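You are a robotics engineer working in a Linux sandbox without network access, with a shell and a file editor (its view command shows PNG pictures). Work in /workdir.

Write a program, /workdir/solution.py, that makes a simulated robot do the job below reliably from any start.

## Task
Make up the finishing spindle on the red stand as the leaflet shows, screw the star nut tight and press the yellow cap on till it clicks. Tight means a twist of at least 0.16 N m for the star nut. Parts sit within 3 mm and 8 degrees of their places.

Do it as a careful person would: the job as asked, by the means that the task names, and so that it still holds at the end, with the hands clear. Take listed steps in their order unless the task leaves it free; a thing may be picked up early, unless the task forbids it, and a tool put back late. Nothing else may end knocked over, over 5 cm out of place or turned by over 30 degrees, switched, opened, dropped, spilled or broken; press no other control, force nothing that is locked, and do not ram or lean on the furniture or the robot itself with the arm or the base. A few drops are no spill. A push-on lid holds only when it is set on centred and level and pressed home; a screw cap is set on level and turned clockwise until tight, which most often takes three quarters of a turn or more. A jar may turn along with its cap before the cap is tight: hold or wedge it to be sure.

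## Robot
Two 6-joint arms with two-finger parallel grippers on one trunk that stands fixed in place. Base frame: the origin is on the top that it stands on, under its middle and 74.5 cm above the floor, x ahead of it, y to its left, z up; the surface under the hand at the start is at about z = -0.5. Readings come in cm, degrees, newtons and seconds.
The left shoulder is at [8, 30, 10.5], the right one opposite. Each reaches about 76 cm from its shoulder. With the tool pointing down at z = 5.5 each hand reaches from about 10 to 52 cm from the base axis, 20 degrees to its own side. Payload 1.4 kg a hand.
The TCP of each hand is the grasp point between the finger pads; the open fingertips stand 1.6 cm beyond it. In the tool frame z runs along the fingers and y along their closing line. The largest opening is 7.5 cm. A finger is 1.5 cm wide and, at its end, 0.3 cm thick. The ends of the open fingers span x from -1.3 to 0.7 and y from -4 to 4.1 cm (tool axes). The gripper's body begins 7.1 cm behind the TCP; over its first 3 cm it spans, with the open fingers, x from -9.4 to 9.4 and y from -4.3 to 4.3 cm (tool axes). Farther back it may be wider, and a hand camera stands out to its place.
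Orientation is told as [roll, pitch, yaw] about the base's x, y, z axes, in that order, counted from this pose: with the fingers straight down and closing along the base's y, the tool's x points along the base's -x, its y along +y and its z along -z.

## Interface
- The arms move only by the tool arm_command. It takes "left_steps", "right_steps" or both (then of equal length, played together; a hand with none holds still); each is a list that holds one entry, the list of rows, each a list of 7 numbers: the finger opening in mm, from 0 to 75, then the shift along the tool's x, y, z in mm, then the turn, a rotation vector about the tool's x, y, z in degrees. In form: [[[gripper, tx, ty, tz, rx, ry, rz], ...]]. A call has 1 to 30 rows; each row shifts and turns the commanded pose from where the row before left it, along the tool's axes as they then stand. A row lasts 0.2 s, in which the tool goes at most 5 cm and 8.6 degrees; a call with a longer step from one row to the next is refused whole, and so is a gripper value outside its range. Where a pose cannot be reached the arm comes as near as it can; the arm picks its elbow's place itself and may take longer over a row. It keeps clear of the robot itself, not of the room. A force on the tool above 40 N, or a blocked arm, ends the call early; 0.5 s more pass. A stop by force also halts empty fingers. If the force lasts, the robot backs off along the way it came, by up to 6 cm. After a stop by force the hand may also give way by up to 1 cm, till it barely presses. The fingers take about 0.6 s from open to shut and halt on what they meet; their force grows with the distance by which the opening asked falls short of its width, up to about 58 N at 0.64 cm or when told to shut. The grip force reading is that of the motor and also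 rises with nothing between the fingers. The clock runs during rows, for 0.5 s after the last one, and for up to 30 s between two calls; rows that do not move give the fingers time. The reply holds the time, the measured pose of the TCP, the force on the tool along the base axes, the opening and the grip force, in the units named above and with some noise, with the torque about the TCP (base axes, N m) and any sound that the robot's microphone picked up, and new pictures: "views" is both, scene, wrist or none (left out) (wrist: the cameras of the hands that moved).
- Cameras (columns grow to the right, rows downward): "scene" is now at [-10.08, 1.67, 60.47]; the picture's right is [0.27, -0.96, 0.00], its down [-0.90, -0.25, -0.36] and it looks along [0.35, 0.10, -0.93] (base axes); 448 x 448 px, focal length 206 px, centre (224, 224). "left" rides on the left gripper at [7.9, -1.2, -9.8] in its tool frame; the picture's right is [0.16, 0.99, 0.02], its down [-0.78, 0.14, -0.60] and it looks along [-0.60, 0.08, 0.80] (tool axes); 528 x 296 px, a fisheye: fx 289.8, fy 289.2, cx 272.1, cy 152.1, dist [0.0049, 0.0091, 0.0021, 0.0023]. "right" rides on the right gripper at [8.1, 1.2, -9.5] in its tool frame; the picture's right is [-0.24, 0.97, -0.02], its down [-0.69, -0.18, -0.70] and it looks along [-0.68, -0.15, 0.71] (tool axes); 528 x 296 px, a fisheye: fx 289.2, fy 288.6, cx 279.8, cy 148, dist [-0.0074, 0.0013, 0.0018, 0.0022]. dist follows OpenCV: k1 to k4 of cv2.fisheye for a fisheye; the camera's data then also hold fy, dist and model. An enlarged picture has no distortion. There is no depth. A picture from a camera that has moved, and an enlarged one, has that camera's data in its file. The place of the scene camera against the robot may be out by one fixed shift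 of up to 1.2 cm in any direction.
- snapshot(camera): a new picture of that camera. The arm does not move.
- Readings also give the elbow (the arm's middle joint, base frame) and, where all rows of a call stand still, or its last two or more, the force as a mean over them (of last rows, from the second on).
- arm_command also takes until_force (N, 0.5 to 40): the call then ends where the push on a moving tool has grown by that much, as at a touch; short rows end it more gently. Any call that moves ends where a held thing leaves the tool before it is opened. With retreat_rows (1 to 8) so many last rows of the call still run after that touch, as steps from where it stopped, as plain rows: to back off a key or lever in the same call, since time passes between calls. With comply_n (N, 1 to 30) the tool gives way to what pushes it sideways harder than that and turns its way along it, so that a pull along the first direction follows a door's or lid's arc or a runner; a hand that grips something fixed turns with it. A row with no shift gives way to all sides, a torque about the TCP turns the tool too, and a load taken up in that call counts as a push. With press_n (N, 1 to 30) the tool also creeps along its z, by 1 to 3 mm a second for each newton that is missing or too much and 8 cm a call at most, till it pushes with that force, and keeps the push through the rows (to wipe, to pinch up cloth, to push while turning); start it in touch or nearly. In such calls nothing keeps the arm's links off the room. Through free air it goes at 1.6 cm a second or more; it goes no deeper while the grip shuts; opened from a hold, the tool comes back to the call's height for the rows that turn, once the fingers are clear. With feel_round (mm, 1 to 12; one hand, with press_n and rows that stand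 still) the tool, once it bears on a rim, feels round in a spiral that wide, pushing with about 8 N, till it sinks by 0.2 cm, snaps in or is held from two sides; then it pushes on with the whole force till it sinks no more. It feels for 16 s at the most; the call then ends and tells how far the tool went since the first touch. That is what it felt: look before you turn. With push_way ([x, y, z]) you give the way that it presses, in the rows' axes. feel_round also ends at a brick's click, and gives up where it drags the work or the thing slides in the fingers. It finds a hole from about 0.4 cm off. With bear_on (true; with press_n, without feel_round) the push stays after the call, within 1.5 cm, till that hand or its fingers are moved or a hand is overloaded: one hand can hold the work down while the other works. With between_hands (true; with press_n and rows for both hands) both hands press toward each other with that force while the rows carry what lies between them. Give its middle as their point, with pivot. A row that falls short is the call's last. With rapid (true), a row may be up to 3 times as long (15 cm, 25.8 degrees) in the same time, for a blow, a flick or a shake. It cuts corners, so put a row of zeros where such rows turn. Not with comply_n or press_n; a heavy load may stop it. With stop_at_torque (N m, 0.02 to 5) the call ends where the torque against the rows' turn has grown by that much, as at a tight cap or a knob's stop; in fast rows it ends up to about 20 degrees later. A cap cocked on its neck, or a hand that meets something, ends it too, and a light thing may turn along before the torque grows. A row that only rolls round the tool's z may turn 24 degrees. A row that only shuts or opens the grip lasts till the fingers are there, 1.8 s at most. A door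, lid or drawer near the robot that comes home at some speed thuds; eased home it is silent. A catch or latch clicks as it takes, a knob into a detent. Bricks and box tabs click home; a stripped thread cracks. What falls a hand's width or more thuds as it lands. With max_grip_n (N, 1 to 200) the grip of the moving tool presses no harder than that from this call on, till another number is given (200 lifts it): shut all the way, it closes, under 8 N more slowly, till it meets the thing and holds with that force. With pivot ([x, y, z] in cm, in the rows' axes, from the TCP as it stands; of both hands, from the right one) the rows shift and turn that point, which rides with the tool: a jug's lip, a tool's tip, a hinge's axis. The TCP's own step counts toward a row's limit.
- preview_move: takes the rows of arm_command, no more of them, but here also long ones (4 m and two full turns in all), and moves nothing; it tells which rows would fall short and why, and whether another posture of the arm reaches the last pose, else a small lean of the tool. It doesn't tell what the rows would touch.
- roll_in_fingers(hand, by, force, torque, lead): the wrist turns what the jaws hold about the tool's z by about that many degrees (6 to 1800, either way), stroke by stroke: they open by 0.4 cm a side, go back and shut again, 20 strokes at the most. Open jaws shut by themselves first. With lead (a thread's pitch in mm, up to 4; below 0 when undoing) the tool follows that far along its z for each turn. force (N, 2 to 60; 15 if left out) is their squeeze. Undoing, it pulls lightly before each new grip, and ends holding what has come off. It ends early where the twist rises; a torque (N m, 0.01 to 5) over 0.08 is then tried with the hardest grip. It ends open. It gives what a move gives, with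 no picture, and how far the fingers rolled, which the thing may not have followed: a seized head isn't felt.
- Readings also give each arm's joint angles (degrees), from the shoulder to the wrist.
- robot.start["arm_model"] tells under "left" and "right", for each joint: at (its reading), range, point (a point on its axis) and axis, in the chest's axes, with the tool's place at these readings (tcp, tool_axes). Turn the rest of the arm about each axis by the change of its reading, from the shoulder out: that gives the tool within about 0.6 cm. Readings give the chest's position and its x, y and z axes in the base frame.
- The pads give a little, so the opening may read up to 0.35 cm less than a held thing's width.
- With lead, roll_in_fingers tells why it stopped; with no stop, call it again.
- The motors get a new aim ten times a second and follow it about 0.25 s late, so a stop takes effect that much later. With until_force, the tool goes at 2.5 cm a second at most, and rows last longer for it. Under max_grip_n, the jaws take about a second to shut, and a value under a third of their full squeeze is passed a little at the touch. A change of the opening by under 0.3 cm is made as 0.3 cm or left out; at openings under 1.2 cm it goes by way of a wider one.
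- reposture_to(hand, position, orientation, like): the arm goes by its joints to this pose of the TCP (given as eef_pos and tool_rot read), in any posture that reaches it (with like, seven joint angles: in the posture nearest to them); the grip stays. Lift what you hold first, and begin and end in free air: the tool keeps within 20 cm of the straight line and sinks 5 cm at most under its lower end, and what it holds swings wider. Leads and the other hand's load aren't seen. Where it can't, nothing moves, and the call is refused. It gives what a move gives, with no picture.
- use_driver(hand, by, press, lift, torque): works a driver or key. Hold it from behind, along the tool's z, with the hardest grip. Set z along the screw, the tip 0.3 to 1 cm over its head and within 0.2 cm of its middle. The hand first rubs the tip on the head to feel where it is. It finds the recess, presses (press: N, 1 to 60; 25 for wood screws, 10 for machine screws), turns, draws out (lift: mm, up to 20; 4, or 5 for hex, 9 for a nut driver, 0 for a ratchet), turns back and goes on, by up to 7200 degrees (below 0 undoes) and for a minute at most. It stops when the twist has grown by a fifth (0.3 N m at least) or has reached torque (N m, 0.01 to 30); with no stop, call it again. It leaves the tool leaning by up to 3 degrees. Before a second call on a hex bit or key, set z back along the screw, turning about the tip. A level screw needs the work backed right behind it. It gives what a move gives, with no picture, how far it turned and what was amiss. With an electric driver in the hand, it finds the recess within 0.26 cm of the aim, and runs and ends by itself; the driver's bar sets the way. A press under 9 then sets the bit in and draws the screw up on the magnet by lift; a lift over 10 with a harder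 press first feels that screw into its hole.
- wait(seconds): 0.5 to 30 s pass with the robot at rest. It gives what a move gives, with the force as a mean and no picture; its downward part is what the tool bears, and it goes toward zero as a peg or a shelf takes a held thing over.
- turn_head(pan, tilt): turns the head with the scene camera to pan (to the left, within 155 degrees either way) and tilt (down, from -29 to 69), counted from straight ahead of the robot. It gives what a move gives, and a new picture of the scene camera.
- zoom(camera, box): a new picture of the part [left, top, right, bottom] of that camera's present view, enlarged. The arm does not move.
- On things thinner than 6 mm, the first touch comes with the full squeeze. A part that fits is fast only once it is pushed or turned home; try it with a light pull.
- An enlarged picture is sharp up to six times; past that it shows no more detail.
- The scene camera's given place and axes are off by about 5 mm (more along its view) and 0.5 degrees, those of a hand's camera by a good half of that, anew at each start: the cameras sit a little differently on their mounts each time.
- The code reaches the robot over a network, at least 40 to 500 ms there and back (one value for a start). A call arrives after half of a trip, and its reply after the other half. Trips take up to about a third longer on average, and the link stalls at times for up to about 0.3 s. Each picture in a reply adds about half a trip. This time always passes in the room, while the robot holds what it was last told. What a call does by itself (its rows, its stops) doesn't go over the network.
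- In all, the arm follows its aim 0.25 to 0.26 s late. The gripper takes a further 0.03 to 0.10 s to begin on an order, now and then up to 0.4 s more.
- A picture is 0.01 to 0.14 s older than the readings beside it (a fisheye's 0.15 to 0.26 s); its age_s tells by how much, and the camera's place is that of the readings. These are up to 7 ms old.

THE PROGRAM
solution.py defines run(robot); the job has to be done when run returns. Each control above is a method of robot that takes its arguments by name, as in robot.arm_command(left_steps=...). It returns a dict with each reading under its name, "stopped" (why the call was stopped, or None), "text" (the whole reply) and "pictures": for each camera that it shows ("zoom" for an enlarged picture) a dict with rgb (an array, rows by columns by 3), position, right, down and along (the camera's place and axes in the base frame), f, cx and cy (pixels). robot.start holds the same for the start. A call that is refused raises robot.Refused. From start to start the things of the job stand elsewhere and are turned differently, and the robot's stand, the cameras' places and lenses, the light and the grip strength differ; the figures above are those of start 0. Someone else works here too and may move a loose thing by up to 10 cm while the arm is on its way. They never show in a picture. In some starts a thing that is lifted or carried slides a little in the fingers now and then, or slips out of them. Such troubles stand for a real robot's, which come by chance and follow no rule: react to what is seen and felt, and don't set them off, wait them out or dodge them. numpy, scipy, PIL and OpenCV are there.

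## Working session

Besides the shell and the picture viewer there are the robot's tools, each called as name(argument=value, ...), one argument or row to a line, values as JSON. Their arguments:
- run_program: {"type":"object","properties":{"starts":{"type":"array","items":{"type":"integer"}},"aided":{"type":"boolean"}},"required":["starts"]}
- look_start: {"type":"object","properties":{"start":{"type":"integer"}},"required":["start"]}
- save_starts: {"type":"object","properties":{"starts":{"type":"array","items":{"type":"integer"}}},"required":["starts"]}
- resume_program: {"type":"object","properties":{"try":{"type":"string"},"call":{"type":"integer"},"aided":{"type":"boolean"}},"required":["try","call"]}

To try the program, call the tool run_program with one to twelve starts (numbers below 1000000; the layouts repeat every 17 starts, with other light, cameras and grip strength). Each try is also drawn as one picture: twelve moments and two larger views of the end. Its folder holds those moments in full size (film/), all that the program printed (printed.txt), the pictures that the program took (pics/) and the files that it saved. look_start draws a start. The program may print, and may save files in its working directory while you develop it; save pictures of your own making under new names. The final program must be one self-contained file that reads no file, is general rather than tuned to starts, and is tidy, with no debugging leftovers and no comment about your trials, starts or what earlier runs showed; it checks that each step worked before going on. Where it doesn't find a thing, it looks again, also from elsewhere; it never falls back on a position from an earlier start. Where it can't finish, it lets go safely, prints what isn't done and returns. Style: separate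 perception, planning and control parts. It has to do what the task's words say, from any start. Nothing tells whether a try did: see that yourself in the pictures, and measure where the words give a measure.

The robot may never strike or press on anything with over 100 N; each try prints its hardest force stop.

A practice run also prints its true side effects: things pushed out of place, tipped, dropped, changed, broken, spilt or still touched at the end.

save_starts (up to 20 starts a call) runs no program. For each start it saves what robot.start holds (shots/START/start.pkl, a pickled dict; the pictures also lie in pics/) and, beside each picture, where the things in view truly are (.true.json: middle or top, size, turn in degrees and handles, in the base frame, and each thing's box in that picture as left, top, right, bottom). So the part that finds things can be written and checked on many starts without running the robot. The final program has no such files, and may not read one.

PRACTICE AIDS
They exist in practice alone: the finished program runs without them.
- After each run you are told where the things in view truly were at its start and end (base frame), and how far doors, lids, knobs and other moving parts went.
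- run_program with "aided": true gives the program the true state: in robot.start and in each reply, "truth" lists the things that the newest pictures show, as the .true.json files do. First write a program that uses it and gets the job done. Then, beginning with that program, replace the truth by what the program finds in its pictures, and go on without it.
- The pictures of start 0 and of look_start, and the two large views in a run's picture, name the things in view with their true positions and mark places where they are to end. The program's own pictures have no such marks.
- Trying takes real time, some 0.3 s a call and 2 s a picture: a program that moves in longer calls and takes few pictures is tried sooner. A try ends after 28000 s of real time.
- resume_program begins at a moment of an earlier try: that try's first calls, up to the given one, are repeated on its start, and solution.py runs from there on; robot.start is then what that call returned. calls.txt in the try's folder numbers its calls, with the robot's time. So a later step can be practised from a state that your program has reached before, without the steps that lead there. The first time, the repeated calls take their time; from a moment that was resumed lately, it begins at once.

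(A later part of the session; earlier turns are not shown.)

```bash
cd /workdir/runs/015_start6 && sed -e 's/  */ /g' -e 's/\[ /[/g' log.txt | cut -c1-230 | grep -v '^ cal'; grep cal log.txt | tail -3
```

```text
 l swing #2 t6 [22.35 33.26 30.06] miss [-0.39 0.31 0.06] g 7.5 lag [0.23 -0.24 0.92 1.12 0.05 0.42] +-++-+
 r swing #4 t13 [22.38 -33.09 30.08] miss [-0.36 -0.14 0.08] g 7.5 lag [0.18 -0.09 0.83 -1.34 1.09 0.02] --+-+0
===== flange
CHECKPOINT 4
[(np.float64(5.8), 38, -92, 'left'), (np.float64(13.5), 34, 72, 'right'), (np.float64(7.5), 38, -104, 'left'), (np.float64(11.1), 34, 27, 'right')] 1.32
(np.float64(5.041619238553482), np.float64(-65.91741301256793)) (np.float64(5.041619238553482), 24.0, np.float64(1.25))
 < 5 preview_move every row is in reach
True
 l swing #7 t20 [22.09 -7.2 27.38] miss [-0.45 -0.2 -0.19] g 7.5 lag [-0.35 0.9 -1.29 -1.29 -0.43 -0.71] -+--+-
 sight 1 #8 off [0.36 -0.45 0.91] lean [-2.27 -1.02] yaw 0.8 (-5.2) sup 0.62
 l swing #10 t24 [24.32 -11.04 25.99] miss [-0.2 -0.04 0.11] g 7.5 lag [-0.48 1.58 -2.18 1.83 -1. -0.66] -+-+--
 sight 2 #11 off [-0. -0.05 0. ] lean [0.85 -0.64] yaw 3.6 (-1.3) sup 0.68
 l swing #13 t28 [29.2 -5.04 25.07] miss [0.39 -0.16 -0.88] g 7.5 lag [0.44 -1.66 1.19 -1.5 0.99 0.84] +-+-++
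 sight 3 #14 off [-0.19 0.35 -0.07] lean [-0.66 -0.18] yaw 3.0 (-1.6) sup 0.59
 l swing #16 t31 [19.16 -13.55 26.27] miss [-0.15 -0.16 0.13] g 7.5 lag [-0.2 0.86 -0.76 0.95 -0.88 -0.71] -+-+--
 sight 4 #17 off [0.02 -0.09 0.13] lean [1.03 0.16] yaw 5.8 (0.4) sup 0.66
 l swing #19 t35 [25.29 -11.05 26.05] miss [0.21 -0.01 -0.04] g 7.5 lag [0.25 1.28 -1.69 -0.57 1.17 1.08] ++--++
 sight 5 #20 off [-0.1 0.01 -0.09] lean [0.29 -0.18] yaw 4.9 (-0.9) sup 0.66
 l swing #22 t41 [22.01 2.72 7.67] miss [-0.41 0.24 -0.1 ] g 6.9 lag [0.59 -1.3 0.68 -0.95 1.11 1.22] +-+-++
 sight 6 #23 off [-0.36 -0.39 -0.17] lean [-0.3 0.68] yaw 127.0 (0.0) sup 0.71
 l move #24 t43 [21.8 -0.01 2.82] miss [-0.03 0.08 0.05] g 6.9 lag [0.58 0.47 1.05 -1.77 1.11 -0.96] +0+-+-
 sight 7 #25 off [-0.09 -0.02 0.12] lean [-0.26 0.35] yaw 126.9 (-0.0) sup 0.68
 l move #26 t45 [21.51 -0.12 1.42] miss [-0.07 0.01 -0.19] g 6.9 lag [-0.24 1. 0.84 -1.41 -1.15 -0.96] -++---
 l settle #30 t49 [21.6 -0.19 1.54] miss [0.02 -0.06 -0.07] g 6.9 lag [0.56 -1.22 -1.32 -1.32 1.01 -0.26] +---+-
 l move #31 t51 [21.43 -0.01 1.04] miss [-0.16 0.12 0.13] g 6.88 lag [0.58 1.39 0.78 -1.7 0.87 -0.03] 0++-+-
 l grip #32 t52 [21.6 -0.12 1.02] miss [0.02 0. 0.1 ] g 4.84 lag [0.47 1.17 0.81 -1.2 0.91 -0.14] 0++-+-
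 l move #33 t54 [21.5 0.12 3.56] miss [-0.08 0.25 -0.35] g 4.83 lag [0.38 -1.49 -1.69 0.72 0.89 -0.24] 0--++-
 sight 8 #34 off [0.01 -0.14 -0.07] lean [0.04 -0.33] yaw 126.8 (0.0) sup 0.60
 held tilt 37.9 twist -20.9 tip [-0.29 -0.01 0.12] roll -0.4
 l swing #36 t61 [24.41 -11.37 26.19] miss [-0.09 0. 0.1 ] g 4.83 lag [-0.36 0.87 -1.4 0.49 0.5 -0.69] -+-++-
 sight 9 #37 off [0.03 -0.08 0. ] lean [0.79 -0.58] yaw 4.6 (-0.6) sup 0.67
 l move #38 t63 [24.45 -11.39 26.1 ] miss [-0.14 0.08 -0.03] g 4.83 lag [-0.26 1.23 -1.97 0.62 0.28 -0.91] 0+-++-
 sight 10 #39 off [0.03 -0.07 -0.02] lean [0.64 -0.56] yaw 4.7 (-0.4) sup 0.66
 sight 11 #40 off [0.03 -0.04 -0.02] lean [0.01 0.01] yaw 152.8 (-0.0) sup 0.69
 held tilt 37.8 twist -20.9 tip [-0.33 -0.02 0.14] roll -0.5
 l move #41 t65 [24.46 -11.35 24.2 ] miss [-0.15 0.1 -0.67] g 4.83 lag [-0.17 -2.07 0.76 -2.01 0.06 -1.03] 0-+-+-
 l settle #46 t70 [24.76 -11.37 24.82] miss [0.15 0.09 -0.05] g 4.83 lag [0.42 -2.31 0.54 -2.22 0.81 -0.3 ] +-+-+-
 l move #47 t72 [24.66 -11.51 23.51] miss [0.06 -0.06 0.33] g 4.83 lag [0.41 -2.28 1.07 -2.3 0.92 -0.14] +-+-+0
 l move #48 t74 [24.55 -11.47 18.4 ] miss [-0.06 -0.02 0.23] g 4.83 lag [0.48 -2.22 0.86 -2.47 0.86 -0.03] +-+-00
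 l move #49 t78 [24.35 -11. 18.08] miss [-0.07 0.04 0.38] g 4.83 lag [0.45 -1.98 0.96 -2.82 0.85 0.14] +-+-+-
 l move #50 t83 [24.14 -11.15 5.44] miss [-0.28 -0.11 -0.11] g 4.83 lag [0.63 0.79 0.69 -2.52 0.49 0.38] +++-00
 l grip #51 t84 [24.38 -11.46 5.93] miss [-0.04 -0.42 0.37] g 7.03 lag [0.52 0.78 0.61 -0.92 0.52 0.38] +++-00
 l move #52 t86 [24.43 -11.13 18.66] miss [0.01 -0.1 0.96] g 7.03 lag [0.2 -1.4 -1.31 1.33 0.22 0.19] +--+00
 l move #53 t89 [24.49 -11.19 25.86] miss [-0.01 0.04 -0.1 ] g 7.03 lag [-0.26 1.21 -1.93 1.79 -0.68 0.33] 0+-+00
 l swing #55 t95 [22.11 33.19 30.36] miss [-0.63 0.24 0.36] g 7.03 lag [0.31 -0.41 1.06 1.06 0.32 0.55] +-++-+
 T [24.6, -11.6, 2.6] 148.0 0 [2.2, 3.0]
===== scouring drum
CHECKPOINT 56
[(np.float64(10.8), 42, -111, 'left'), (np.float64(6.1), 42, 83, 'right')] 0.7
(np.float64(5.560309604810794), np.float64(61.46038268407186)) (np.float64(5.560309604810794), 20.0, np.float64(0.5))
 < 57 preview_move every row is in reach
True
 r swing #59 t101 [21.52 -15.45 27.78] miss [0.21 0.16 -0.18] g 7.5 lag [0.2 0.29 0.87 -1.21 0.3 -0.43] +++-++
 sight 12 #60 off [-0.53 1.76 0.51] lean [0.13 0.27] yaw 8.0 (2.9) sup 0.68
 r swing #62 t104 [21.86 -16.01 26.16] miss [-0.23 0.12 0.05] g 7.5 lag [-0.67 0.29 1.1 -1.52 -1.25 -0.86] -++---
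 sight 13 #63 off [-0.08 -0.21 0.23] lean [-1.83 -0.52] yaw 4.1 (-1.0) sup 0.62
 r swing #65 t109 [19.74 -8.29 25.76] miss [-0.04 0.16 -0.33] g 7.5 lag [0.17 -0.49 0.79 -1.31 0.97 0.96] +-+-++
 sight 14 #66 off [0.22 -0.03 0.01] lean [1.1 -0.47] yaw 5.2 (0.6) sup 0.69
 r swing #68 t115 [25.13 -19.84 26. ] miss [-0.14 -0.04 -0.08] g 7.5 lag [-0.45 -0.4 0.68 1.02 -0.93 -0.93] --++--
 sight 15 #69 off [-0.12 -0.24 -0.12] lean [-1.35 1.09] yaw 3.5 (-1.3) sup 0.68
 r swing #71 t119 [20.21 -14.68 26.21] miss [0.06 -0.04 0.1 ] g 7.5 lag [0.12 -0.51 0.94 -1.48 0.57 0.66] +-+-++
 sight 16 #72 off [0.14 0.1 -0.11] lean [0.2 -0.72] yaw 3.9 (-0.4) sup 0.61
 r swing #74 t125 [10.49 9.06 10.45] miss [0.36 0.02 0.46] g 6.6 lag [0.47 0.84 1.14 -1.58 0.12 0.49] +++-++
 sight 17 #75 off [0.23 0.82 0.9 ] lean [0.33 -2.07] yaw -32.1 (0.9) sup 0.86
 r move #76 t128 [10.89 14.43 5.55] miss [0.09 -0.19 -0.01] g 6.6 lag [-0.38 1.2 -1.63 -1.38 -1.21 -0.68] -+---0
 sight 18 #77 off [0.18 -0.13 -0.18] lean [0.14 -0.36] yaw -33.3 (-1.3) sup 0.81
 r move #78 t130 [10.71 14.21 3.74] miss [-0.19 -0.22 -0.28] g 6.6 lag [-0.55 1.22 0.58 -1.19 -1.06 -0.83] -++---
 r settle #82 t135 [10.9 14.43 4.01] miss [-0.01 0.01 -0.02] g 6.6 lag [0.59 1.11 1.19 0.94 1.16 0.19] +++++-
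 r move #83 t136 [10.94 14.35 3.29] miss [0.04 -0.08 -0.03] g 6.6 lag [0.57 1.11 1.23 -1.46 0.99 0.31] +++-0-
 r grip #84 t138 [10.94 14.38 3.31] miss [0.04 -0.05 -0.01] g 4.2 lag [0.57 1.11 1.21 -1.34 0.99 0.31] +++-0-
 r move #85 t140 [10.93 14.2 5.24] miss [0.03 -0.23 -1.09] g 4.2 lag [0.47 -1.7 -1.59 1.18 0.71 0.43] +--+00
 sight 19 #86 off [-0.02 0.06 0.01] lean [-0.02 0.99] yaw -34.2 (-1.0) sup 0.74
 held tilt 41.6 twist 2.4 tip [-0.24 -0.02 2.35] roll -0.4
 r swing #88 t145 [12.98 -8.58 29.47] miss [0. -0.59 0.59] g 4.2 lag [0.2 -0.18 -1.44 1.03 1.8 1.54] ---+++
 sight 20 #89 off [0.2 0.27 0.08] lean [1.94 0.28] yaw 4.5 (0.1) sup 0.67
 r move #90 t149 [23.84 -12.38 28.05] miss [-0.21 0.22 -0.45] g 4.2 lag [-0.33 0.73 -1.93 0.93 -0.72 -0.72] -+-+--
 sight 21 #91 off [-0. -0.01 0.01] lean [1.32 0.31] yaw -56.3 (-0.6) sup 0.69
 held tilt 41.6 twist 1.8 tip [-0.23 -0.01 2.34] roll -0.4
 r move #92 t151 [24.04 -12.62 26.59] miss [-0.02 -0.03 -0.61] g 4.2 lag [-0.44 -1.14 1.1 -2. -0.96 -0.84] --+---
 r settle #97 t156 [23.98 -12.66 27.16] miss [-0.08 -0.07 -0.03] g 4.2 lag [-0.18 0.62 0.63 -1.46 -0.53 -0.33] -++---
 r move #98 t158 [23.99 -12.62 25.6 ] miss [-0.07 -0.03 0.11] g 4.2 lag [-0.26 -1.05 0.95 -1.8 -0.58 -0.34] 0-+-00
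 r move #99 t160 [23.92 -12.62 20.64] miss [-0.14 -0.02 0.15] g 4.2 lag [-0.4 -0.86 0.9 -1.85 -0.66 -0.45] 0-+-00
 r move #100 t163 [23.74 -12.9 20.38] miss [-0.22 -0.1 0.24] g 4.2 lag [-0.83 -0.58 1.22 -2.45 -1.52 1.47] --+--+
 r move #101 t168 [23.75 -12.72 7.73] miss [-0.2 0.08 0.31] g 4.19 lag [-0.42 0.87 1.48 -2.87 -0.52 0.52] 0++-00
 r grip #102 t169 [23.97 -12.6 7.64] miss [0.02 0.2 0.21] g 6.58 lag [-0.52 0.07 1.24 -1.49 -0.66 0.45] 0++-00
 r move #103 t172 [24.06 -12.67 20.2 ] miss [0.11 0.13 0.06] g 6.58 lag [0.03 0.32 -1.31 1.53 -0.12 0.73] 0+-+00
 r move #104 t174 [24. -12.86 28.43] miss [-0. -0.15 0.1 ] g 6.58 lag [0.42 0.61 -1.22 1.47 0.97 -0.78] ++-++-
 r swing #106 t179 [22.4 -32.8 30.2] miss [-0.35 0.15 0.21] g 6.58 lag [-0.4 -0.2 -1.14 1.24 0.79 0.53] ---+++
 T [24.6, -11.6, 4.9] -86.0 0 [3.0, 6.8]
===== short spacer
CHECKPOINT 107
[(np.float64(2.8), 38, 2, 'left')] 0.42
(np.float64(2.744017134278876), np.float64(-66.36960468174813)) (np.float64(2.744017134278876), 28.0, np.float64(0.5))
 < 108 preview_move every row is in reach
True
 l swing #110 t184 [29.62 30.78 7.66] miss [0.21 0.1 -0.2 ] g 5.24 lag [-0.57 0.67 0.86 -1.4 0.66 -0.9 ] -++-+-
 sight 22 #111 off [-0.08 -0.07 -0.4 ] lean [0.31 -0.87] yaw -92.0 (-0.0) sup 0.90
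 l move #112 t187 [31.84 30.43 3.1 ] miss [0.01 -0.23 0.03] g 5.24 lag [-0.43 0.49 1.13 -1.73 -0.2 -0.64] -++---
 sight 23 #113 off [0.09 -0.13 0.03] lean [0.47 -0.69] yaw -92.1 (-0.1) sup 0.88
 l move #114 t188 [31.94 30.33 1.79] miss [-0.04 -0.22 -0.05] g 5.24 lag [-0.2 0.7 0.79 -1.4 -0.54 -0.42] -++---
 l settle #119 t194 [32.17 30.65 1.94] miss [0.19 0.1 0.1 ] g 5.24 lag [-0.71 -0.7 -1.37 1.28 0.83 -0.37] ---++-
 l move #120 t195 [32.05 30.42 1.29] miss [0.07 -0.13 0.15] g 5.24 lag [-0.41 0.64 1.06 -1.52 0.88 -0.26] 0++-+0
 l grip #121 t196 [32.05 30.44 1.24] miss [0.07 -0.11 0.1 ] g 3.27 lag [-0.49 0.71 0.78 -1.12 0.81 -0.31] 0++-+0
 l move #122 t198 [31.69 30.35 3.92] miss [-0.29 -0.2 -0.22] g 3.27 lag [-0.23 -0.94 -1.32 0.52 0.91 -0.26] 0--+00
 sight 24 #123 off [-0.07 0.01 -0.1 ] lean [1.44 -0.83] yaw -92.4 (-0.0) sup 0.81
 held tilt 38.5 twist 26.3 tip [-0.13 -0.01 0.2 ] roll -0.9
 l swing #126 t207 [23.75 -11.57 26.49] miss [-0.42 -0.16 0.15] g 3.27 lag [-0.18 0.98 -1.73 0.92 0.68 -0.53] -+-++-
 sight 25 #127 off [0.04 -0.02 0.01] lean [0.74 -0.82] yaw 4.7 (0.6) sup 0.65
 l move #128 t209 [23.88 -11.49 26.59] miss [-0.34 -0.05 0.22] g 3.27 lag [0.22 1.51 -2.16 1.25 0.44 -0.47] 0+-++0
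 sight 26 #129 off [0.16 0.06 -0. ] lean [0.71 -0.69] yaw 4.8 (0.7) sup 0.66
 sight 27 #130 off [0. -0. -0.] lean [-0.11 0.44] yaw -160.6 (0.0) sup 0.78
 held tilt 38.5 twist 26.3 tip [-0.13 -0.01 0.2 ] roll -0.9
 l move #131 t211 [24.02 -11.46 24.24] miss [-0.31 -0.1 -0.84] g 3.27 lag [0.38 -1.78 0.54 -1.68 0.46 0.65] +-+-++
 l settle #133 t213 [24.35 -11.39 25.1 ] miss [0.02 -0.03 0.02] g 3.27 lag [0.51 -1.87 0.64 -1.73 0.57 0.92] +-+-++
 l move #134 t215 [24.34 -11.4 23.43] miss [0.01 -0.03 0.04] g 3.27 lag [0.5 -1.82 0.6 -1.6 0.53 0.91] 0-+-00
 l move #135 t218 [24.2 -11.48 18.51] miss [-0.13 -0.12 0.12] g 3.27 lag [0.56 -1.73 0.58 -1.49 0.15 0.97] 0-+-00
 l move #136 t221 [24. -11.13 18.26] miss [-0.17 -0.13 0.31] g 3.15 lag [0.6 -1.71 0.92 -1.82 0.31 0.27] +-+-+-
 l move #137 t225 [23.91 -11.32 9.04] miss [-0.25 -0.32 0.02] g 3.13 lag [0.65 1.13 0.89 -1.38 -0.06 0.41] 0++-00
 l grip #138 t226 [24.09 -11.3 9.06] miss [-0.08 -0.3 0.05] g 5.14 lag [0.43 1.07 0.83 -1.06 -0.08 0.39] 0++-00
 l move #139 t228 [24.07 -10.88 18.64] miss [-0.1 0.12 0.69] g 5.14 lag [0.19 -0.91 -1.58 1.33 -0.22 0.27] 0--+00
 l move #140 t230 [24.61 -11.04 26.09] miss [0.37 0.11 -0.1 ] g 5.14 lag [-0.43 1.42 -1.69 1.47 -1.09 0.77] 0+-+00
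 l swing #142 t236 [22.36 33.15 30.3 ] miss [-0.39 0.2 0.3 ] g 5.14 lag [1.13 -0.2 0.98 1.17 0.7 1.14] +-++-+
 T [24.6, -11.6, 7.5] -174.0 0 [6.8, 8.1]
===== bristle wheel
CHECKPOINT 143
[(np.float64(2.7), 42, -54, 'right')] 0.56
(np.float64(1.7420068131440165), np.float64(43.836349242179864)) (np.float64(1.7420068131440165), 24.0, np.float64(0.5))
 < 144 preview_move every row is in reach
True
 r swing #146 t242 [40.17 -50.81 10.29] miss [0.01 0.06 0.31] g 6.58 lag [-0.41 1.01 0.79 -1.72 1.03 0.77] -++-++
 sight 28 #147 off [-1.46 -0.33 -0.36] lean [1. 0.49] yaw 84.8 (-1.2) sup 0.63
 r move #148 t245 [41.83 -54.98 5.36] miss [-0.08 -0.04 -0.02] g 6.58 lag [-0.54 1.05 -1.33 -1.53 -1.14 -0.84] -+----
 sight 29 #149 off [1.44 -0.08 -0.24] lean [-0.41 1.53] yaw 84.1 (-1.0) sup 0.10
Traceback (most recent call last):
 File "solution.py", line 1318, in run
 f.pick(p,g,az);f.stack();f.park();tr(k.name)
 ~~~~~~^^^^^^^^
 File "solution.py", line 1187, in pick
 raise Trouble(f"the {kind.name} is not where it was seen")
<run_path>.Trouble: the bristle wheel is not where it was seen

CHECKPOINT 149
    cal [ 24.45 -12.05  -0.4    4.13] 0.996 [-0.66  0.02 -0.73  1.04 -1.1  -5.35  0.55  0.15 -0.01]
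    cal [ 24.23 -11.96  -0.23   4.18] 0.994 [ 0.03 -0.37 -0.38  2.3   2.81  3.43  1.53 -0.37  0.65]
Traceback (most recent call last):
```

```bash
cd /workdir; ls dev runs; wc -l dev/*.py
```

```text
dev:
a_geometry.py
b_fitting.py
base0.py
c_shapes.py
d_arm.py
d_cal.py
d_dims.py
d_dims2.py
d_err.py
d_finger.py
d_hand.py
d_stand.py
d_tip.py
d_util.py
e_world.py
f_sight.py
g_planning.py
h_control.py
i_job.py
kin0.py
tipobs.pkl
x1.py
x2.py
x_arm.py
x_base.py
z_dev.py

runs:
002_start0
003_start1
004_start6
006_start6
007_start5
007_start6
008_start0
008_start1
008_start11
008_start12
008_start2
008_start3
008_start4
008_start5
008_start6
008_start7
008_start8
008_start9
009_start1002
009_start1003
009_start123456
009_start13
009_start14
009_start15
009_start16
009_start5006
010_start6
011_start15
011_start32
011_start49
012_start6
013_start6
014_start6
015_start6
   227 dev/a_geometry.py
   237 dev/b_fitting.py
    38 dev/base0.py
   100 dev/c_shapes.py
    16 dev/d_arm.py
    21 dev/d_cal.py
    39 dev/d_dims.py
    28 dev/d_dims2.py
    29 dev/d_err.py
    42 dev/d_finger.py
    14 dev/d_hand.py
    40 dev/d_stand.py
    34 dev/d_tip.py
    33 dev/d_util.py
    99 dev/e_world.py
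    28 dev/f_sight.py
   240 dev/g_planning.py
   172 dev/h_control.py
   142 dev/i_job.py
    17 dev/kin0.py
    17 dev/x1.py
    18 dev/x2.py
   140 dev/x_arm.py
    42 dev/x_base.py
    57 dev/z_dev.py
  1870 total
```

```bash
cd /workdir/dev; cat a_*.py b_*.py
```

```text
import copy
import itertools
from dataclasses import dataclass, field, replace

import cv2
import numpy as np
from scipy import ndimage
from scipy.sparse.csgraph import shortest_path
from scipy.spatial import ConvexHull
from scipy.spatial.transform import Rotation

# ======================================================================================
# Geometry (cm and degrees, base frame)
# ======================================================================================

UP = np.array([0.0, 0.0, 1.0])
TOOL_DOWN = np.diag([-1.0, 1.0, -1.0])
HANDS = ("left", "right")


def unit(v):
    return v / np.maximum(np.linalg.norm(v, axis=-1, keepdims=True), 1e-12)


def wrap(angle, period=360.0):
    return (angle + period / 2) % period - period / 2


def turn(axis, degrees):
    """Rotation matrices about the x (0), y (1) or z (2) axis."""
    a = np.radians(np.asarray(degrees, float))
    i, j = (axis + 1) % 3, (axis + 2) % 3
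    m = np.zeros(a.shape + (3, 3))
    m[..., axis, axis] = 1
    m[..., i, i] = m[..., j, j] = np.cos(a)
    m[..., j, i] = np.sin(a)
    m[..., i, j] = -np.sin(a)
    return m


def from_rotvec(degrees):
    return cv2.Rodrigues(np.radians(np.asarray(degrees, float)))[0]


def to_rotvec(matrix):
    return Rotation.from_matrix(matrix).as_rotvec(degrees=True)


def angle_between(a, b):
    return float(np.degrees(np.arccos(np.clip(unit(a) @ unit(b), -1, 1))))


def bearing(v):
    return np.degrees(np.arctan2(v[..., 1], v[..., 0]))


def heading(degrees):
    a = np.radians(np.asarray(degrees, float))
    return np.stack([np.cos(a), np.sin(a), np.zeros_like(a)], -1)


@dataclass
class Pose:
    p: np.ndarray
    R: np.ndarray = field(default_factory=lambda: np.eye(3))

    def __call__(self, points):
        return np.asarray(points) @ self.R.T + self.p

    def __matmul__(self, other):
        return Pose(self(other.p), self.R @ other.R)

    def inverse(self):
        return Pose(-self.R.T @ self.p, self.R.T)

    def shifted(self, shift):
        return Pose(self.p + shift, self.R)

    def turned(self, rotvec, about):
        R = from_rotvec(rotvec)
        return Pose(about + R @ (self.p - about), R @ self.R)

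    def towards(self, other, share):
        R = self.R @ from_rotvec(share * to_rotvec(self.R.T @ other.R))
        return Pose(self.p + share * (other.p - self.p), R)

    def steps_to(self, other, length, angle):
        count = 1 + int(max(np.linalg.norm(other.p - self.p) / length,
                            np.linalg.norm(to_rotvec(self.R.T @ other.R)) / angle))
        return [self.towards(other, (i + 1) / count) for i in range(count)]

    @property
    def yaw(self):
        return float(bearing(self.R[:, 0]))

    @property
    def axis(self):
        return self.R[:, 2]


class Kinematics:
    """One arm in closed form. Joints: swing, shoulder, elbow, wrist pitch, wrist yaw, roll."""

    SHOULDER_OUT, SHOULDER_UP = 2.0, 10.5
    UPPER, FORE, FORE_KINK, WRIST = 26.4, 25.224, 13.76, 7.4
    TCP_FROM_WRIST = np.array([4.4, 0.0, 16.63])

    def __init__(self, hand):
        side = 1 if hand == "left" else -1
        self.base = np.array([6.0, 30.0 * side, 0.0])
        swing = (-173, 148) if hand == "left" else (-148, 173)
        self.low = np.array([swing[0], -88, 18, -88, -88, -118.0])
        self.high = np.array([swing[1], 118, 175, 88, 88, 118.0])

    def joints(self, p, R):
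        """Joint angles for tool poses; NaN where the wrist is out of reach."""
        wrist = p - R @ self.TCP_FROM_WRIST - self.base
        swing = bearing(wrist)
        m = turn(2, -swing) @ R
        pitch = np.arctan2(m[..., 0, 2], m[..., 2, 2])
        yaw = np.degrees(np.arcsin(np.clip(-m[..., 1, 2], -1, 1)))
        roll = np.degrees(np.arctan2(m[..., 1, 0], m[..., 1, 1]))
        out = np.hypot(wrist[..., 0], wrist[..., 1]) - self.SHOULDER_OUT - self.WRIST * np.sin(pitch)
        up = wrist[..., 2] - self.SHOULDER_UP - self.WRIST * np.cos(pitch)
        cosine = (out ** 2 + up ** 2 - self.UPPER ** 2 - self.FORE ** 2) / (2 * self.UPPER * self.FORE)
        bend = np.arccos(np.where(np.abs(cosine) <= 1, cosine, np.nan))
        shoulder = np.degrees(
            np.arctan2(out, up) - np.arctan2(self.FORE * np.sin(bend), self.UPPER + self.FORE * np.cos(bend)))
        elbow = np.degrees(bend) + self.FORE_KINK
        return np.stack([swing, shoulder, elbow, wrap(np.degrees(pitch) - shoulder - elbow), yaw, roll], -1)

    def along(self, poses):
        return self.joints(np.array([pose.p for pose in poses]), np.array([pose.R for pose in poses]))

    def margin(self, q):
        """Degrees left to the nearest joint limit."""
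        return np.nan_to_num(np.minimum(q - self.low, self.high - q).min(-1), nan=-90.0)

    def chain(self, q):
        """Shoulder, elbow, wrist pitch joint, wrist centre, TCP and the tool's axes."""
        out = heading(q[..., 0])

        def link(degrees):
            a = np.radians(degrees)[..., None]
            return out * np.sin(a) + UP * np.cos(a)

        pitch = q[..., 1] + q[..., 2] + q[..., 3]
        shoulder = self.base + self.SHOULDER_OUT * out + self.SHOULDER_UP * UP
        elbow = shoulder + self.UPPER * link(q[..., 1])
        knuckle = elbow + self.FORE * link(q[..., 1] + q[..., 2] - self.FORE_KINK)
        wrist = knuckle + self.WRIST * link(pitch)
        R = turn(2, q[..., 0]) @ turn(1, pitch) @ turn(0, q[..., 4]) @ turn(2, q[..., 5])
        return shoulder, elbow, knuckle, wrist, wrist + R @ self.TCP_FROM_WRIST, R

    def pose(self, q):
        return Pose(*self.chain(q)[4:])

    def torques(self, q, point, force, moment=(0.0, 0.0, 0.0)):
        """Joint torques (N m) with which the hand exerts a force at a point, and a moment."""
        shoulder, elbow, knuckle, wrist, _, R = self.chain(q)
        across = heading(q[0] + 90)
        axes = np.array([UP, across, across, across, unit(np.cross(across, R[:, 2])), R[:, 2]])
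        levers = (point - np.array([self.base, shoulder, elbow, knuckle, wrist, wrist])) / 100
        return (axes * (np.cross(levers, force) + moment)).sum(1)


ARMS = {hand: Kinematics(hand) for hand in HANDS}


def hand_axes(azimuth, tilt):
    """Tool axes with a level closing line and the fingers leaning by tilt towards azimuth."""
    return turn(2, azimuth) @ turn(1, -np.asarray(tilt, float)) @ TOOL_DOWN


class View:
    """A picture with its camera."""

    def __init__(self, picture):
        self.rgb = picture["rgb"]
        axes = np.column_stack([picture["right"], picture["down"], picture["along"]])
        u, _, vt = np.linalg.svd(axes)
        self.pose = Pose(np.array(picture["position"], float), u @ vt)
        self.f = np.array([picture["f"], picture.get("fy", picture["f"])], float)
        self.centre = np.array([picture["cx"], picture["cy"]], float) - 0.5
        self.dist = picture["dist"] if picture.get("model") == "fisheye" else None
        self.size = np.array(self.rgb.shape[1::-1])

    def seen_from(self, pose):
        view = copy.copy(self)
        view.pose = pose
        return view

    def halved(self):
        view = copy.copy(self)
        view.size, view.f, view.centre = self.size // 2, self.f / 2, (self.centre - 0.5) / 2
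        view.rgb = cv2.resize(self.rgb, tuple(view.size), interpolation=cv2.INTER_AREA)
        return view

    def _bent(self, angle):
        return angle * (1 + sum(k * angle ** (2 * i + 2) for i, k in enumerate(self.dist)))

    def project(self, points):
        c = (np.asarray(points, float) - self.pose.p) @ self.pose.R
        if self.dist is None:
            return c[..., :2] / np.maximum(c[..., 2:], 1e-3) * self.f + self.centre
        angle = np.arctan2(np.linalg.norm(c[..., :2], axis=-1, keepdims=True), c[..., 2:])
        return unit(c[..., :2]) * self._bent(angle) * self.f + self.centre

    def rays(self, pixels):
        m = (np.asarray(pixels, float) - self.centre) / self.f
        if self.dist is None:
            return unit(np.concatenate([m, np.ones_like(m[..., :1])], -1)) @ self.pose.R.T
        angle = bent = np.linalg.norm(m, axis=-1, keepdims=True)
        for _ in range(5):
            angle = angle + bent - self._bent(angle)
        return np.concatenate([unit(m) * np.sin(angle), np.cos(angle)], -1) @ self.pose.R.T

    def on_level(self, pixels, z):
        rays = self.rays(pixels)
        return self.pose.p + rays * (z - self.pose.p[2]) / np.minimum(rays[..., 2:], -1e-3)

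    def shows(self, pixels, border=0):
        return np.all((pixels >= border) & (pixels <= self.size - 1 - border), axis=-1)

    def pixels_per_cm(self, point):
        return self.f[0] / max((point - self.pose.p) @ self.pose.axis, 1e-3)


# ======================================================================================
# Perception: shapes and how they are fitted to the edges in a picture
# ======================================================================================


def polygon(radius, corners, start=0.0, at=(0.0, 0.0)):
    return radius * heading(start + np.arange(corners) * 360.0 / corners)[:, :2] + at


def lifted(points, z):
    return np.column_stack([points, np.full(len(points), float(z))])


def hidden_by(planes, points, eye):
    """Which lines of sight from points to eye pass through a convex solid."""
    depth = points @ planes[:, :3].T + planes[:, 3] + 0.01
    slope = (eye - points) @ planes[:, :3].T
    cross = -depth / np.where(np.abs(slope) < 1e-9, 1e-9, slope)
    enter = np.where(slope < 0, cross, 0).max(1)
    leave = np.where(slope >= 0, cross, 1).min(1)
    return np.maximum(enter, 0) < np.minimum(leave, 1)


class Shape:
    """Convex solids about an upright axis, and the edges that a camera can see on them."""

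    def __init__(self):
        self.solids, self.sides, self.edges = [], [], []

    def line(self, a, b, count):
        share = (np.arange(count)[:, None] + 0.5) / count
        self.edges.append(np.hstack([a + share * (b - a), np.tile((b - a) / count, (count, 1))]))
        return self

    def loop(self, corners, z, count):
        corners = lifted(corners, z)
        for a, b in zip(corners, np.roll(corners, -1, 0)):
            self.line(a, b, count)
        return self

    def circle(self, radius, z, count, at=(0.0, 0.0), arc=(0.0, 360.0)):
        step = (arc[1] - arc[0]) / count
        angles = arc[0] + (np.arange(count) + 0.5) * step
        self.edges.append(np.hstack([radius * heading(angles) + [*at, z],
                                     radius * np.radians(step) * heading(angles + 90)]))
        return self

    def block(self, lower, z0, upper, z1, count=0):
        lower, upper = lifted(lower, z0), lifted(upper, z1)
        self.solids.append(np.unique(ConvexHull(np.vstack([lower, upper])).equations.round(6), axis=0))
        for a, b in zip(lower, upper) if count else ():
            self.line(a, b, count)
        return self

    def barrel(self, r0, z0, r1, z1, count=0, at=(0.0, 0.0)):
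        if count:
            self.sides.append((np.array([*at, 0.0]), r0, z0, r1, z1, count))
        return self.block(polygon(r0, 24, at=at), z0, polygon(r1, 24, at=at), z1)

    def add(self, other, z):
        self.solids += [planes - np.outer(planes[:, 2], [0, 0, 0, z]) for planes in other.solids]
        self.sides += [(at, r0, z0 + z, r1, z1 + z, count) for at, r0, z0, r1, z1, count in other.sides]
        self.edges += [edges + [0, 0, z, 0, 0, 0] for edges in other.edges]
        return self

    def all_edges(self, eye):
        edges = list(self.edges)
        for at, r0, z0, r1, z1, count in self.sides:
            sight = eye - at
            cosine = (r0 + (r1 - r0) * (sight[2] - z0) / (z1 - z0)) / max(np.hypot(*sight[:2]), 1e-6)
            share = (np.arange(count)[:, None] + 0.5) / count
            for sign in (-1, 1):
                out = heading(bearing(sight) + sign * np.degrees(np.arccos(np.clip(cosine, -1, 1))))
                a, b = at + r0 * out + z0 * UP, at + r1 * out + z1 * UP
                along = (b - a) / count * (abs(cosine) < 1)
                edges.append(np.hstack([a + share * (b - a), np.tile(along, (count, 1))]))
        return np.vstack(edges)

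    def visible(self, points, eye):
        seen = np.ones(len(points), bool)
        for planes in self.solids:
            seen[seen] = ~hidden_by(planes, points[seen], eye)
        return seen

    def outline(self, eye):
        """Points on the visible edges, and the stretch of edge that each stands for."""
        edges = self.all_edges(eye)
        edges = edges[self.visible(edges[:, :3], eye)]
        return edges[:, :3], edges[:, 3:]


@dataclass
class Sighting:
    """A shape where a picture shows it. Support is the share of its outline that lies on edges."""

    shape: Shape
    pose: Pose
    scale: float
    support: float = 0.0

    def point(self, z):
        return self.pose.p + self.pose.axis * z * self.scale

    def nudged(self, step):
        pose = self.pose.turned(step[3:6], self.pose.p).shifted(step[:3])
        return replace(self, pose=pose, scale=self.scale * (1 + step[6]))


class Edges:
    """The edges in one view. Screens are convex solids known to stand in the line of sight."""

    def __init__(self, view, screens=(), blur=1.0):
        self.view, self.screens = view, screens
        tone = cv2.GaussianBlur(view.rgb.astype(np.float32), (0, 0), blur)
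        level = 32 * (cv2.GaussianBlur(tone, (0, 0), 7) + 25)
        self.gx, self.gy = cv2.Scharr(tone, -1, 1, 0) / level, cv2.Scharr(tone, -1, 0, 1) / level
        xx, yy, xy = (self.gx ** 2).sum(2), (self.gy ** 2).sum(2), (self.gx * self.gy).sum(2)
        self.floor = max(3.5 * np.sqrt(np.percentile(xx + yy, 35)), 0.012 / blur)
        strongest = cv2.dilate(xx + yy, np.ones((2 * int(blur + 0.5) + 1,) * 2, np.uint8))
        self.grain = np.dstack([xx - yy, 2 * xy]) / (0.5 * (xx + yy + strongest) + self.floor ** 2)[..., None]

    def trace(self, sighting, border=2):
        """The visible outline: points, pixels, normals in the picture and lengths in pixels."""
        view = self.view
        points, along = sighting.shape.outline(sighting.pose.inverse()(view.pose.p) / sighting.scale)
        points, along = sighting.pose(points * sighting.scale), along * sighting.scale @ sighting.pose.R.T
        pixels = view.project(points)
        tangent = view.project(points + along / 2) - view.project(points - along / 2)
        length = np.linalg.norm(tangent, axis=1)
        keep = view.shows(pixels, border) & (length > 1e-3)
        for planes in self.screens:
            keep &= ~hidden_by(planes, points, view.pose.p)
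        return points[keep], pixels[keep], unit(tangent[keep, ::-1] * [1, -1]), length[keep]

    @staticmethod
    def sample(image, pixels):
        pixels = pixels.astype(np.float32)
        flat = pixels.reshape(-1, pixels.shape[-2] if pixels.ndim > 2 else 1, 2)
        values = cv2.remap(image, flat, None, cv2.INTER_LINEAR, borderMode=cv2.BORDER_CONSTANT)
        return values.reshape(pixels.shape[:-1] + image.shape[2:])

    @staticmethod
    def doubled(normals):
        return np.column_stack([normals[:, 0] ** 2 - normals[:, 1] ** 2, 2 * normals[:, 0] * normals[:, 1]])

    def rated(self, sighting):
        _, pixels, normals, length = self.trace(sighting)
        if len(pixels) < 12:
            return replace(sighting, support=0.0)
        agreement = (self.sample(self.grain, pixels) * self.doubled(normals)).sum(1)
        return replace(sighting, support=float(np.average(agreement, weights=np.sqrt(length))))

    def slid(self, sighting, reach, level=False):
        """The sighting moved across the view, by up to reach, to where its outline matches best."""
        points, pixels, normals, length = self.trace(sighting, -60)
        if len(pixels) < 12:
            return replace(sighting, support=0.0)
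        middle = points.mean(0)
        span = int(min(reach * self.view.pixels_per_cm(middle), 220)) + 1
        pad = span + 61
        grain = [cv2.copyMakeBorder(self.grain[..., k], pad, pad, pad, pad, cv2.BORDER_CONSTANT) for k in (0, 1)]
        weights = self.doubled(normals) * (np.sqrt(length) / np.sqrt(length).sum())[:, None]
        score = np.zeros((2 * span + 1,) * 2, np.float32)
        for (u, v), weight in zip(np.rint(pixels).astype(int) + pad - span, weights):
            for k in (0, 1):
                cv2.scaleAdd(grain[k][v:v + 2 * span + 1, u:u + 2 * span + 1], weight[k], score, score)
        _, best, _, place = cv2.minMaxLoc(score)
        pixel = self.view.project(middle) + np.array(place) - span
        if level:
            moved = self.view.on_level(pixel, middle[2])
        else:
            moved = self.view.pose.p + self.view.rays(pixel) * np.linalg.norm(middle - self.view.pose.p)
        return replace(sighting, pose=sighting.pose.shifted(moved - middle), support=best)

    def offsets(self, pixels, normals, reach):
        """How far along each normal the nearest clear edge lies, and how clear it is."""
        steps = np.arange(-reach - 0.5, reach + 0.75, 0.5)
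        across = pixels[:, None] + steps[:, None] * normals[:, None]
        tangents = normals[:, None, ::-1] * [1, -1]
        gx, gy = (sum(self.sample(g, across + k * tangents) for k in (-1.5, 0, 1.5)) / 3 for g in (self.gx, self.gy))
        nx, ny = normals[:, None, :1], normals[:, None, 1:]
        rise = np.linalg.norm(gx * nx + gy * ny, axis=2)
        skew = np.linalg.norm(gx * ny - gy * nx, axis=2)[:, 1:-1]
        before, here, after = rise[:, :-2], rise[:, 1:-1], rise[:, 2:]
        clear = here ** 2 / (here ** 2 + self.floor ** 2 + 9 * skew ** 2) * ((here >= before) & (here > after))
        pick = (clear * np.sqrt(here) * np.exp(-(steps[1:-1] / reach) ** 2)).argmax(1)
        before, here, after, clear = (a[np.arange(len(pick)), pick] for a in (before, here, after, clear))
        fine = 0.25 * (after - before) / np.maximum(2 * here - before - after, 1e-9)
        return steps[1:-1][pick] + np.clip(fine, -0.25, 0.25), clear

    def equations(self, sighting, reach):
        """Weighted linear equations for the step (shift, turn, growth) that puts the outline on the edges."""
        points, pixels, normals, length = self.trace(sighting)
        if len(pixels) < 12:
            return np.zeros((0, 7)), np.zeros(0)
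        offset, clear = self.offsets(pixels, normals, reach)
        pull = np.stack([((self.view.project(points + 1e-3 * e) - pixels) * normals).sum(1) / 1e-3
                         for e in np.eye(3)], 1)
        arm = points - sighting.pose.p
        rows = np.column_stack([pull, np.radians(np.cross(arm, pull)), (arm * pull).sum(1)])
        weight = clear * np.sqrt(np.minimum(length / 4, 1) / (1 + (offset / (0.35 * reach)) ** 2)) / 0.6
        return rows * weight[:, None], offset * weight


def refine(sighting, pictures, freedom, reaches=(4, 3, 2, 2, 1.5, 1.5)):
    """Fit a sighting to the edges of some pictures. Freedom: likely error in x, y, z, the turns and the scale."""
    freedom = np.asarray(freedom, float)
    total = np.zeros(7)
    for reach in reaches:
        rows, offsets = (np.concatenate(a) for a in zip(*(edges.equations(sighting, reach) for edges in pictures)))
        rows = rows * freedom
        step = np.linalg.solve(rows.T @ rows + np.eye(7), rows.T @ offsets - total)
        total += step
        sighting = sighting.nudged(step * freedom)
    return replace(sighting, support=float(np.mean([edges.rated(sighting).support for edges in pictures])))


def best_of(sightings):
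    return max(sightings, key=lambda sighting: sighting.support)



def search(view, guesses, reach, freedom, screens=(), level=False):
    """Slide every guess over a half-size picture, then fit the most promising ones at full size."""
    coarse, fine = Edges(view.halved(), screens), Edges(view, screens)
    rough = sorted((coarse.slid(guess, reach, level) for guess in guesses), key=lambda found: -found.support)
    return best_of([refine(refine(found, [coarse], freedom, (5, 4, 3, 2)), [fine], freedom) for found in rough[:4]])


def variations(guess, view, depths=(0,), nods=(0,), leans=(0,), spins=(0,)):
    """A guess nearer and farther, tipped towards the camera and sideways, and spun about its axis."""
    ray = unit(guess.pose.p - view.pose.p)
    across = unit(np.cross(ray, guess.pose.axis))
    ahead = np.cross(guess.pose.axis, across)
    return [guess.nudged([*(depth * ray), *(nod * across + lean * ahead + spin * guess.pose.axis), 0])
            for depth, nod, lean, spin in itertools.product(depths, nods, leans, spins)]
```

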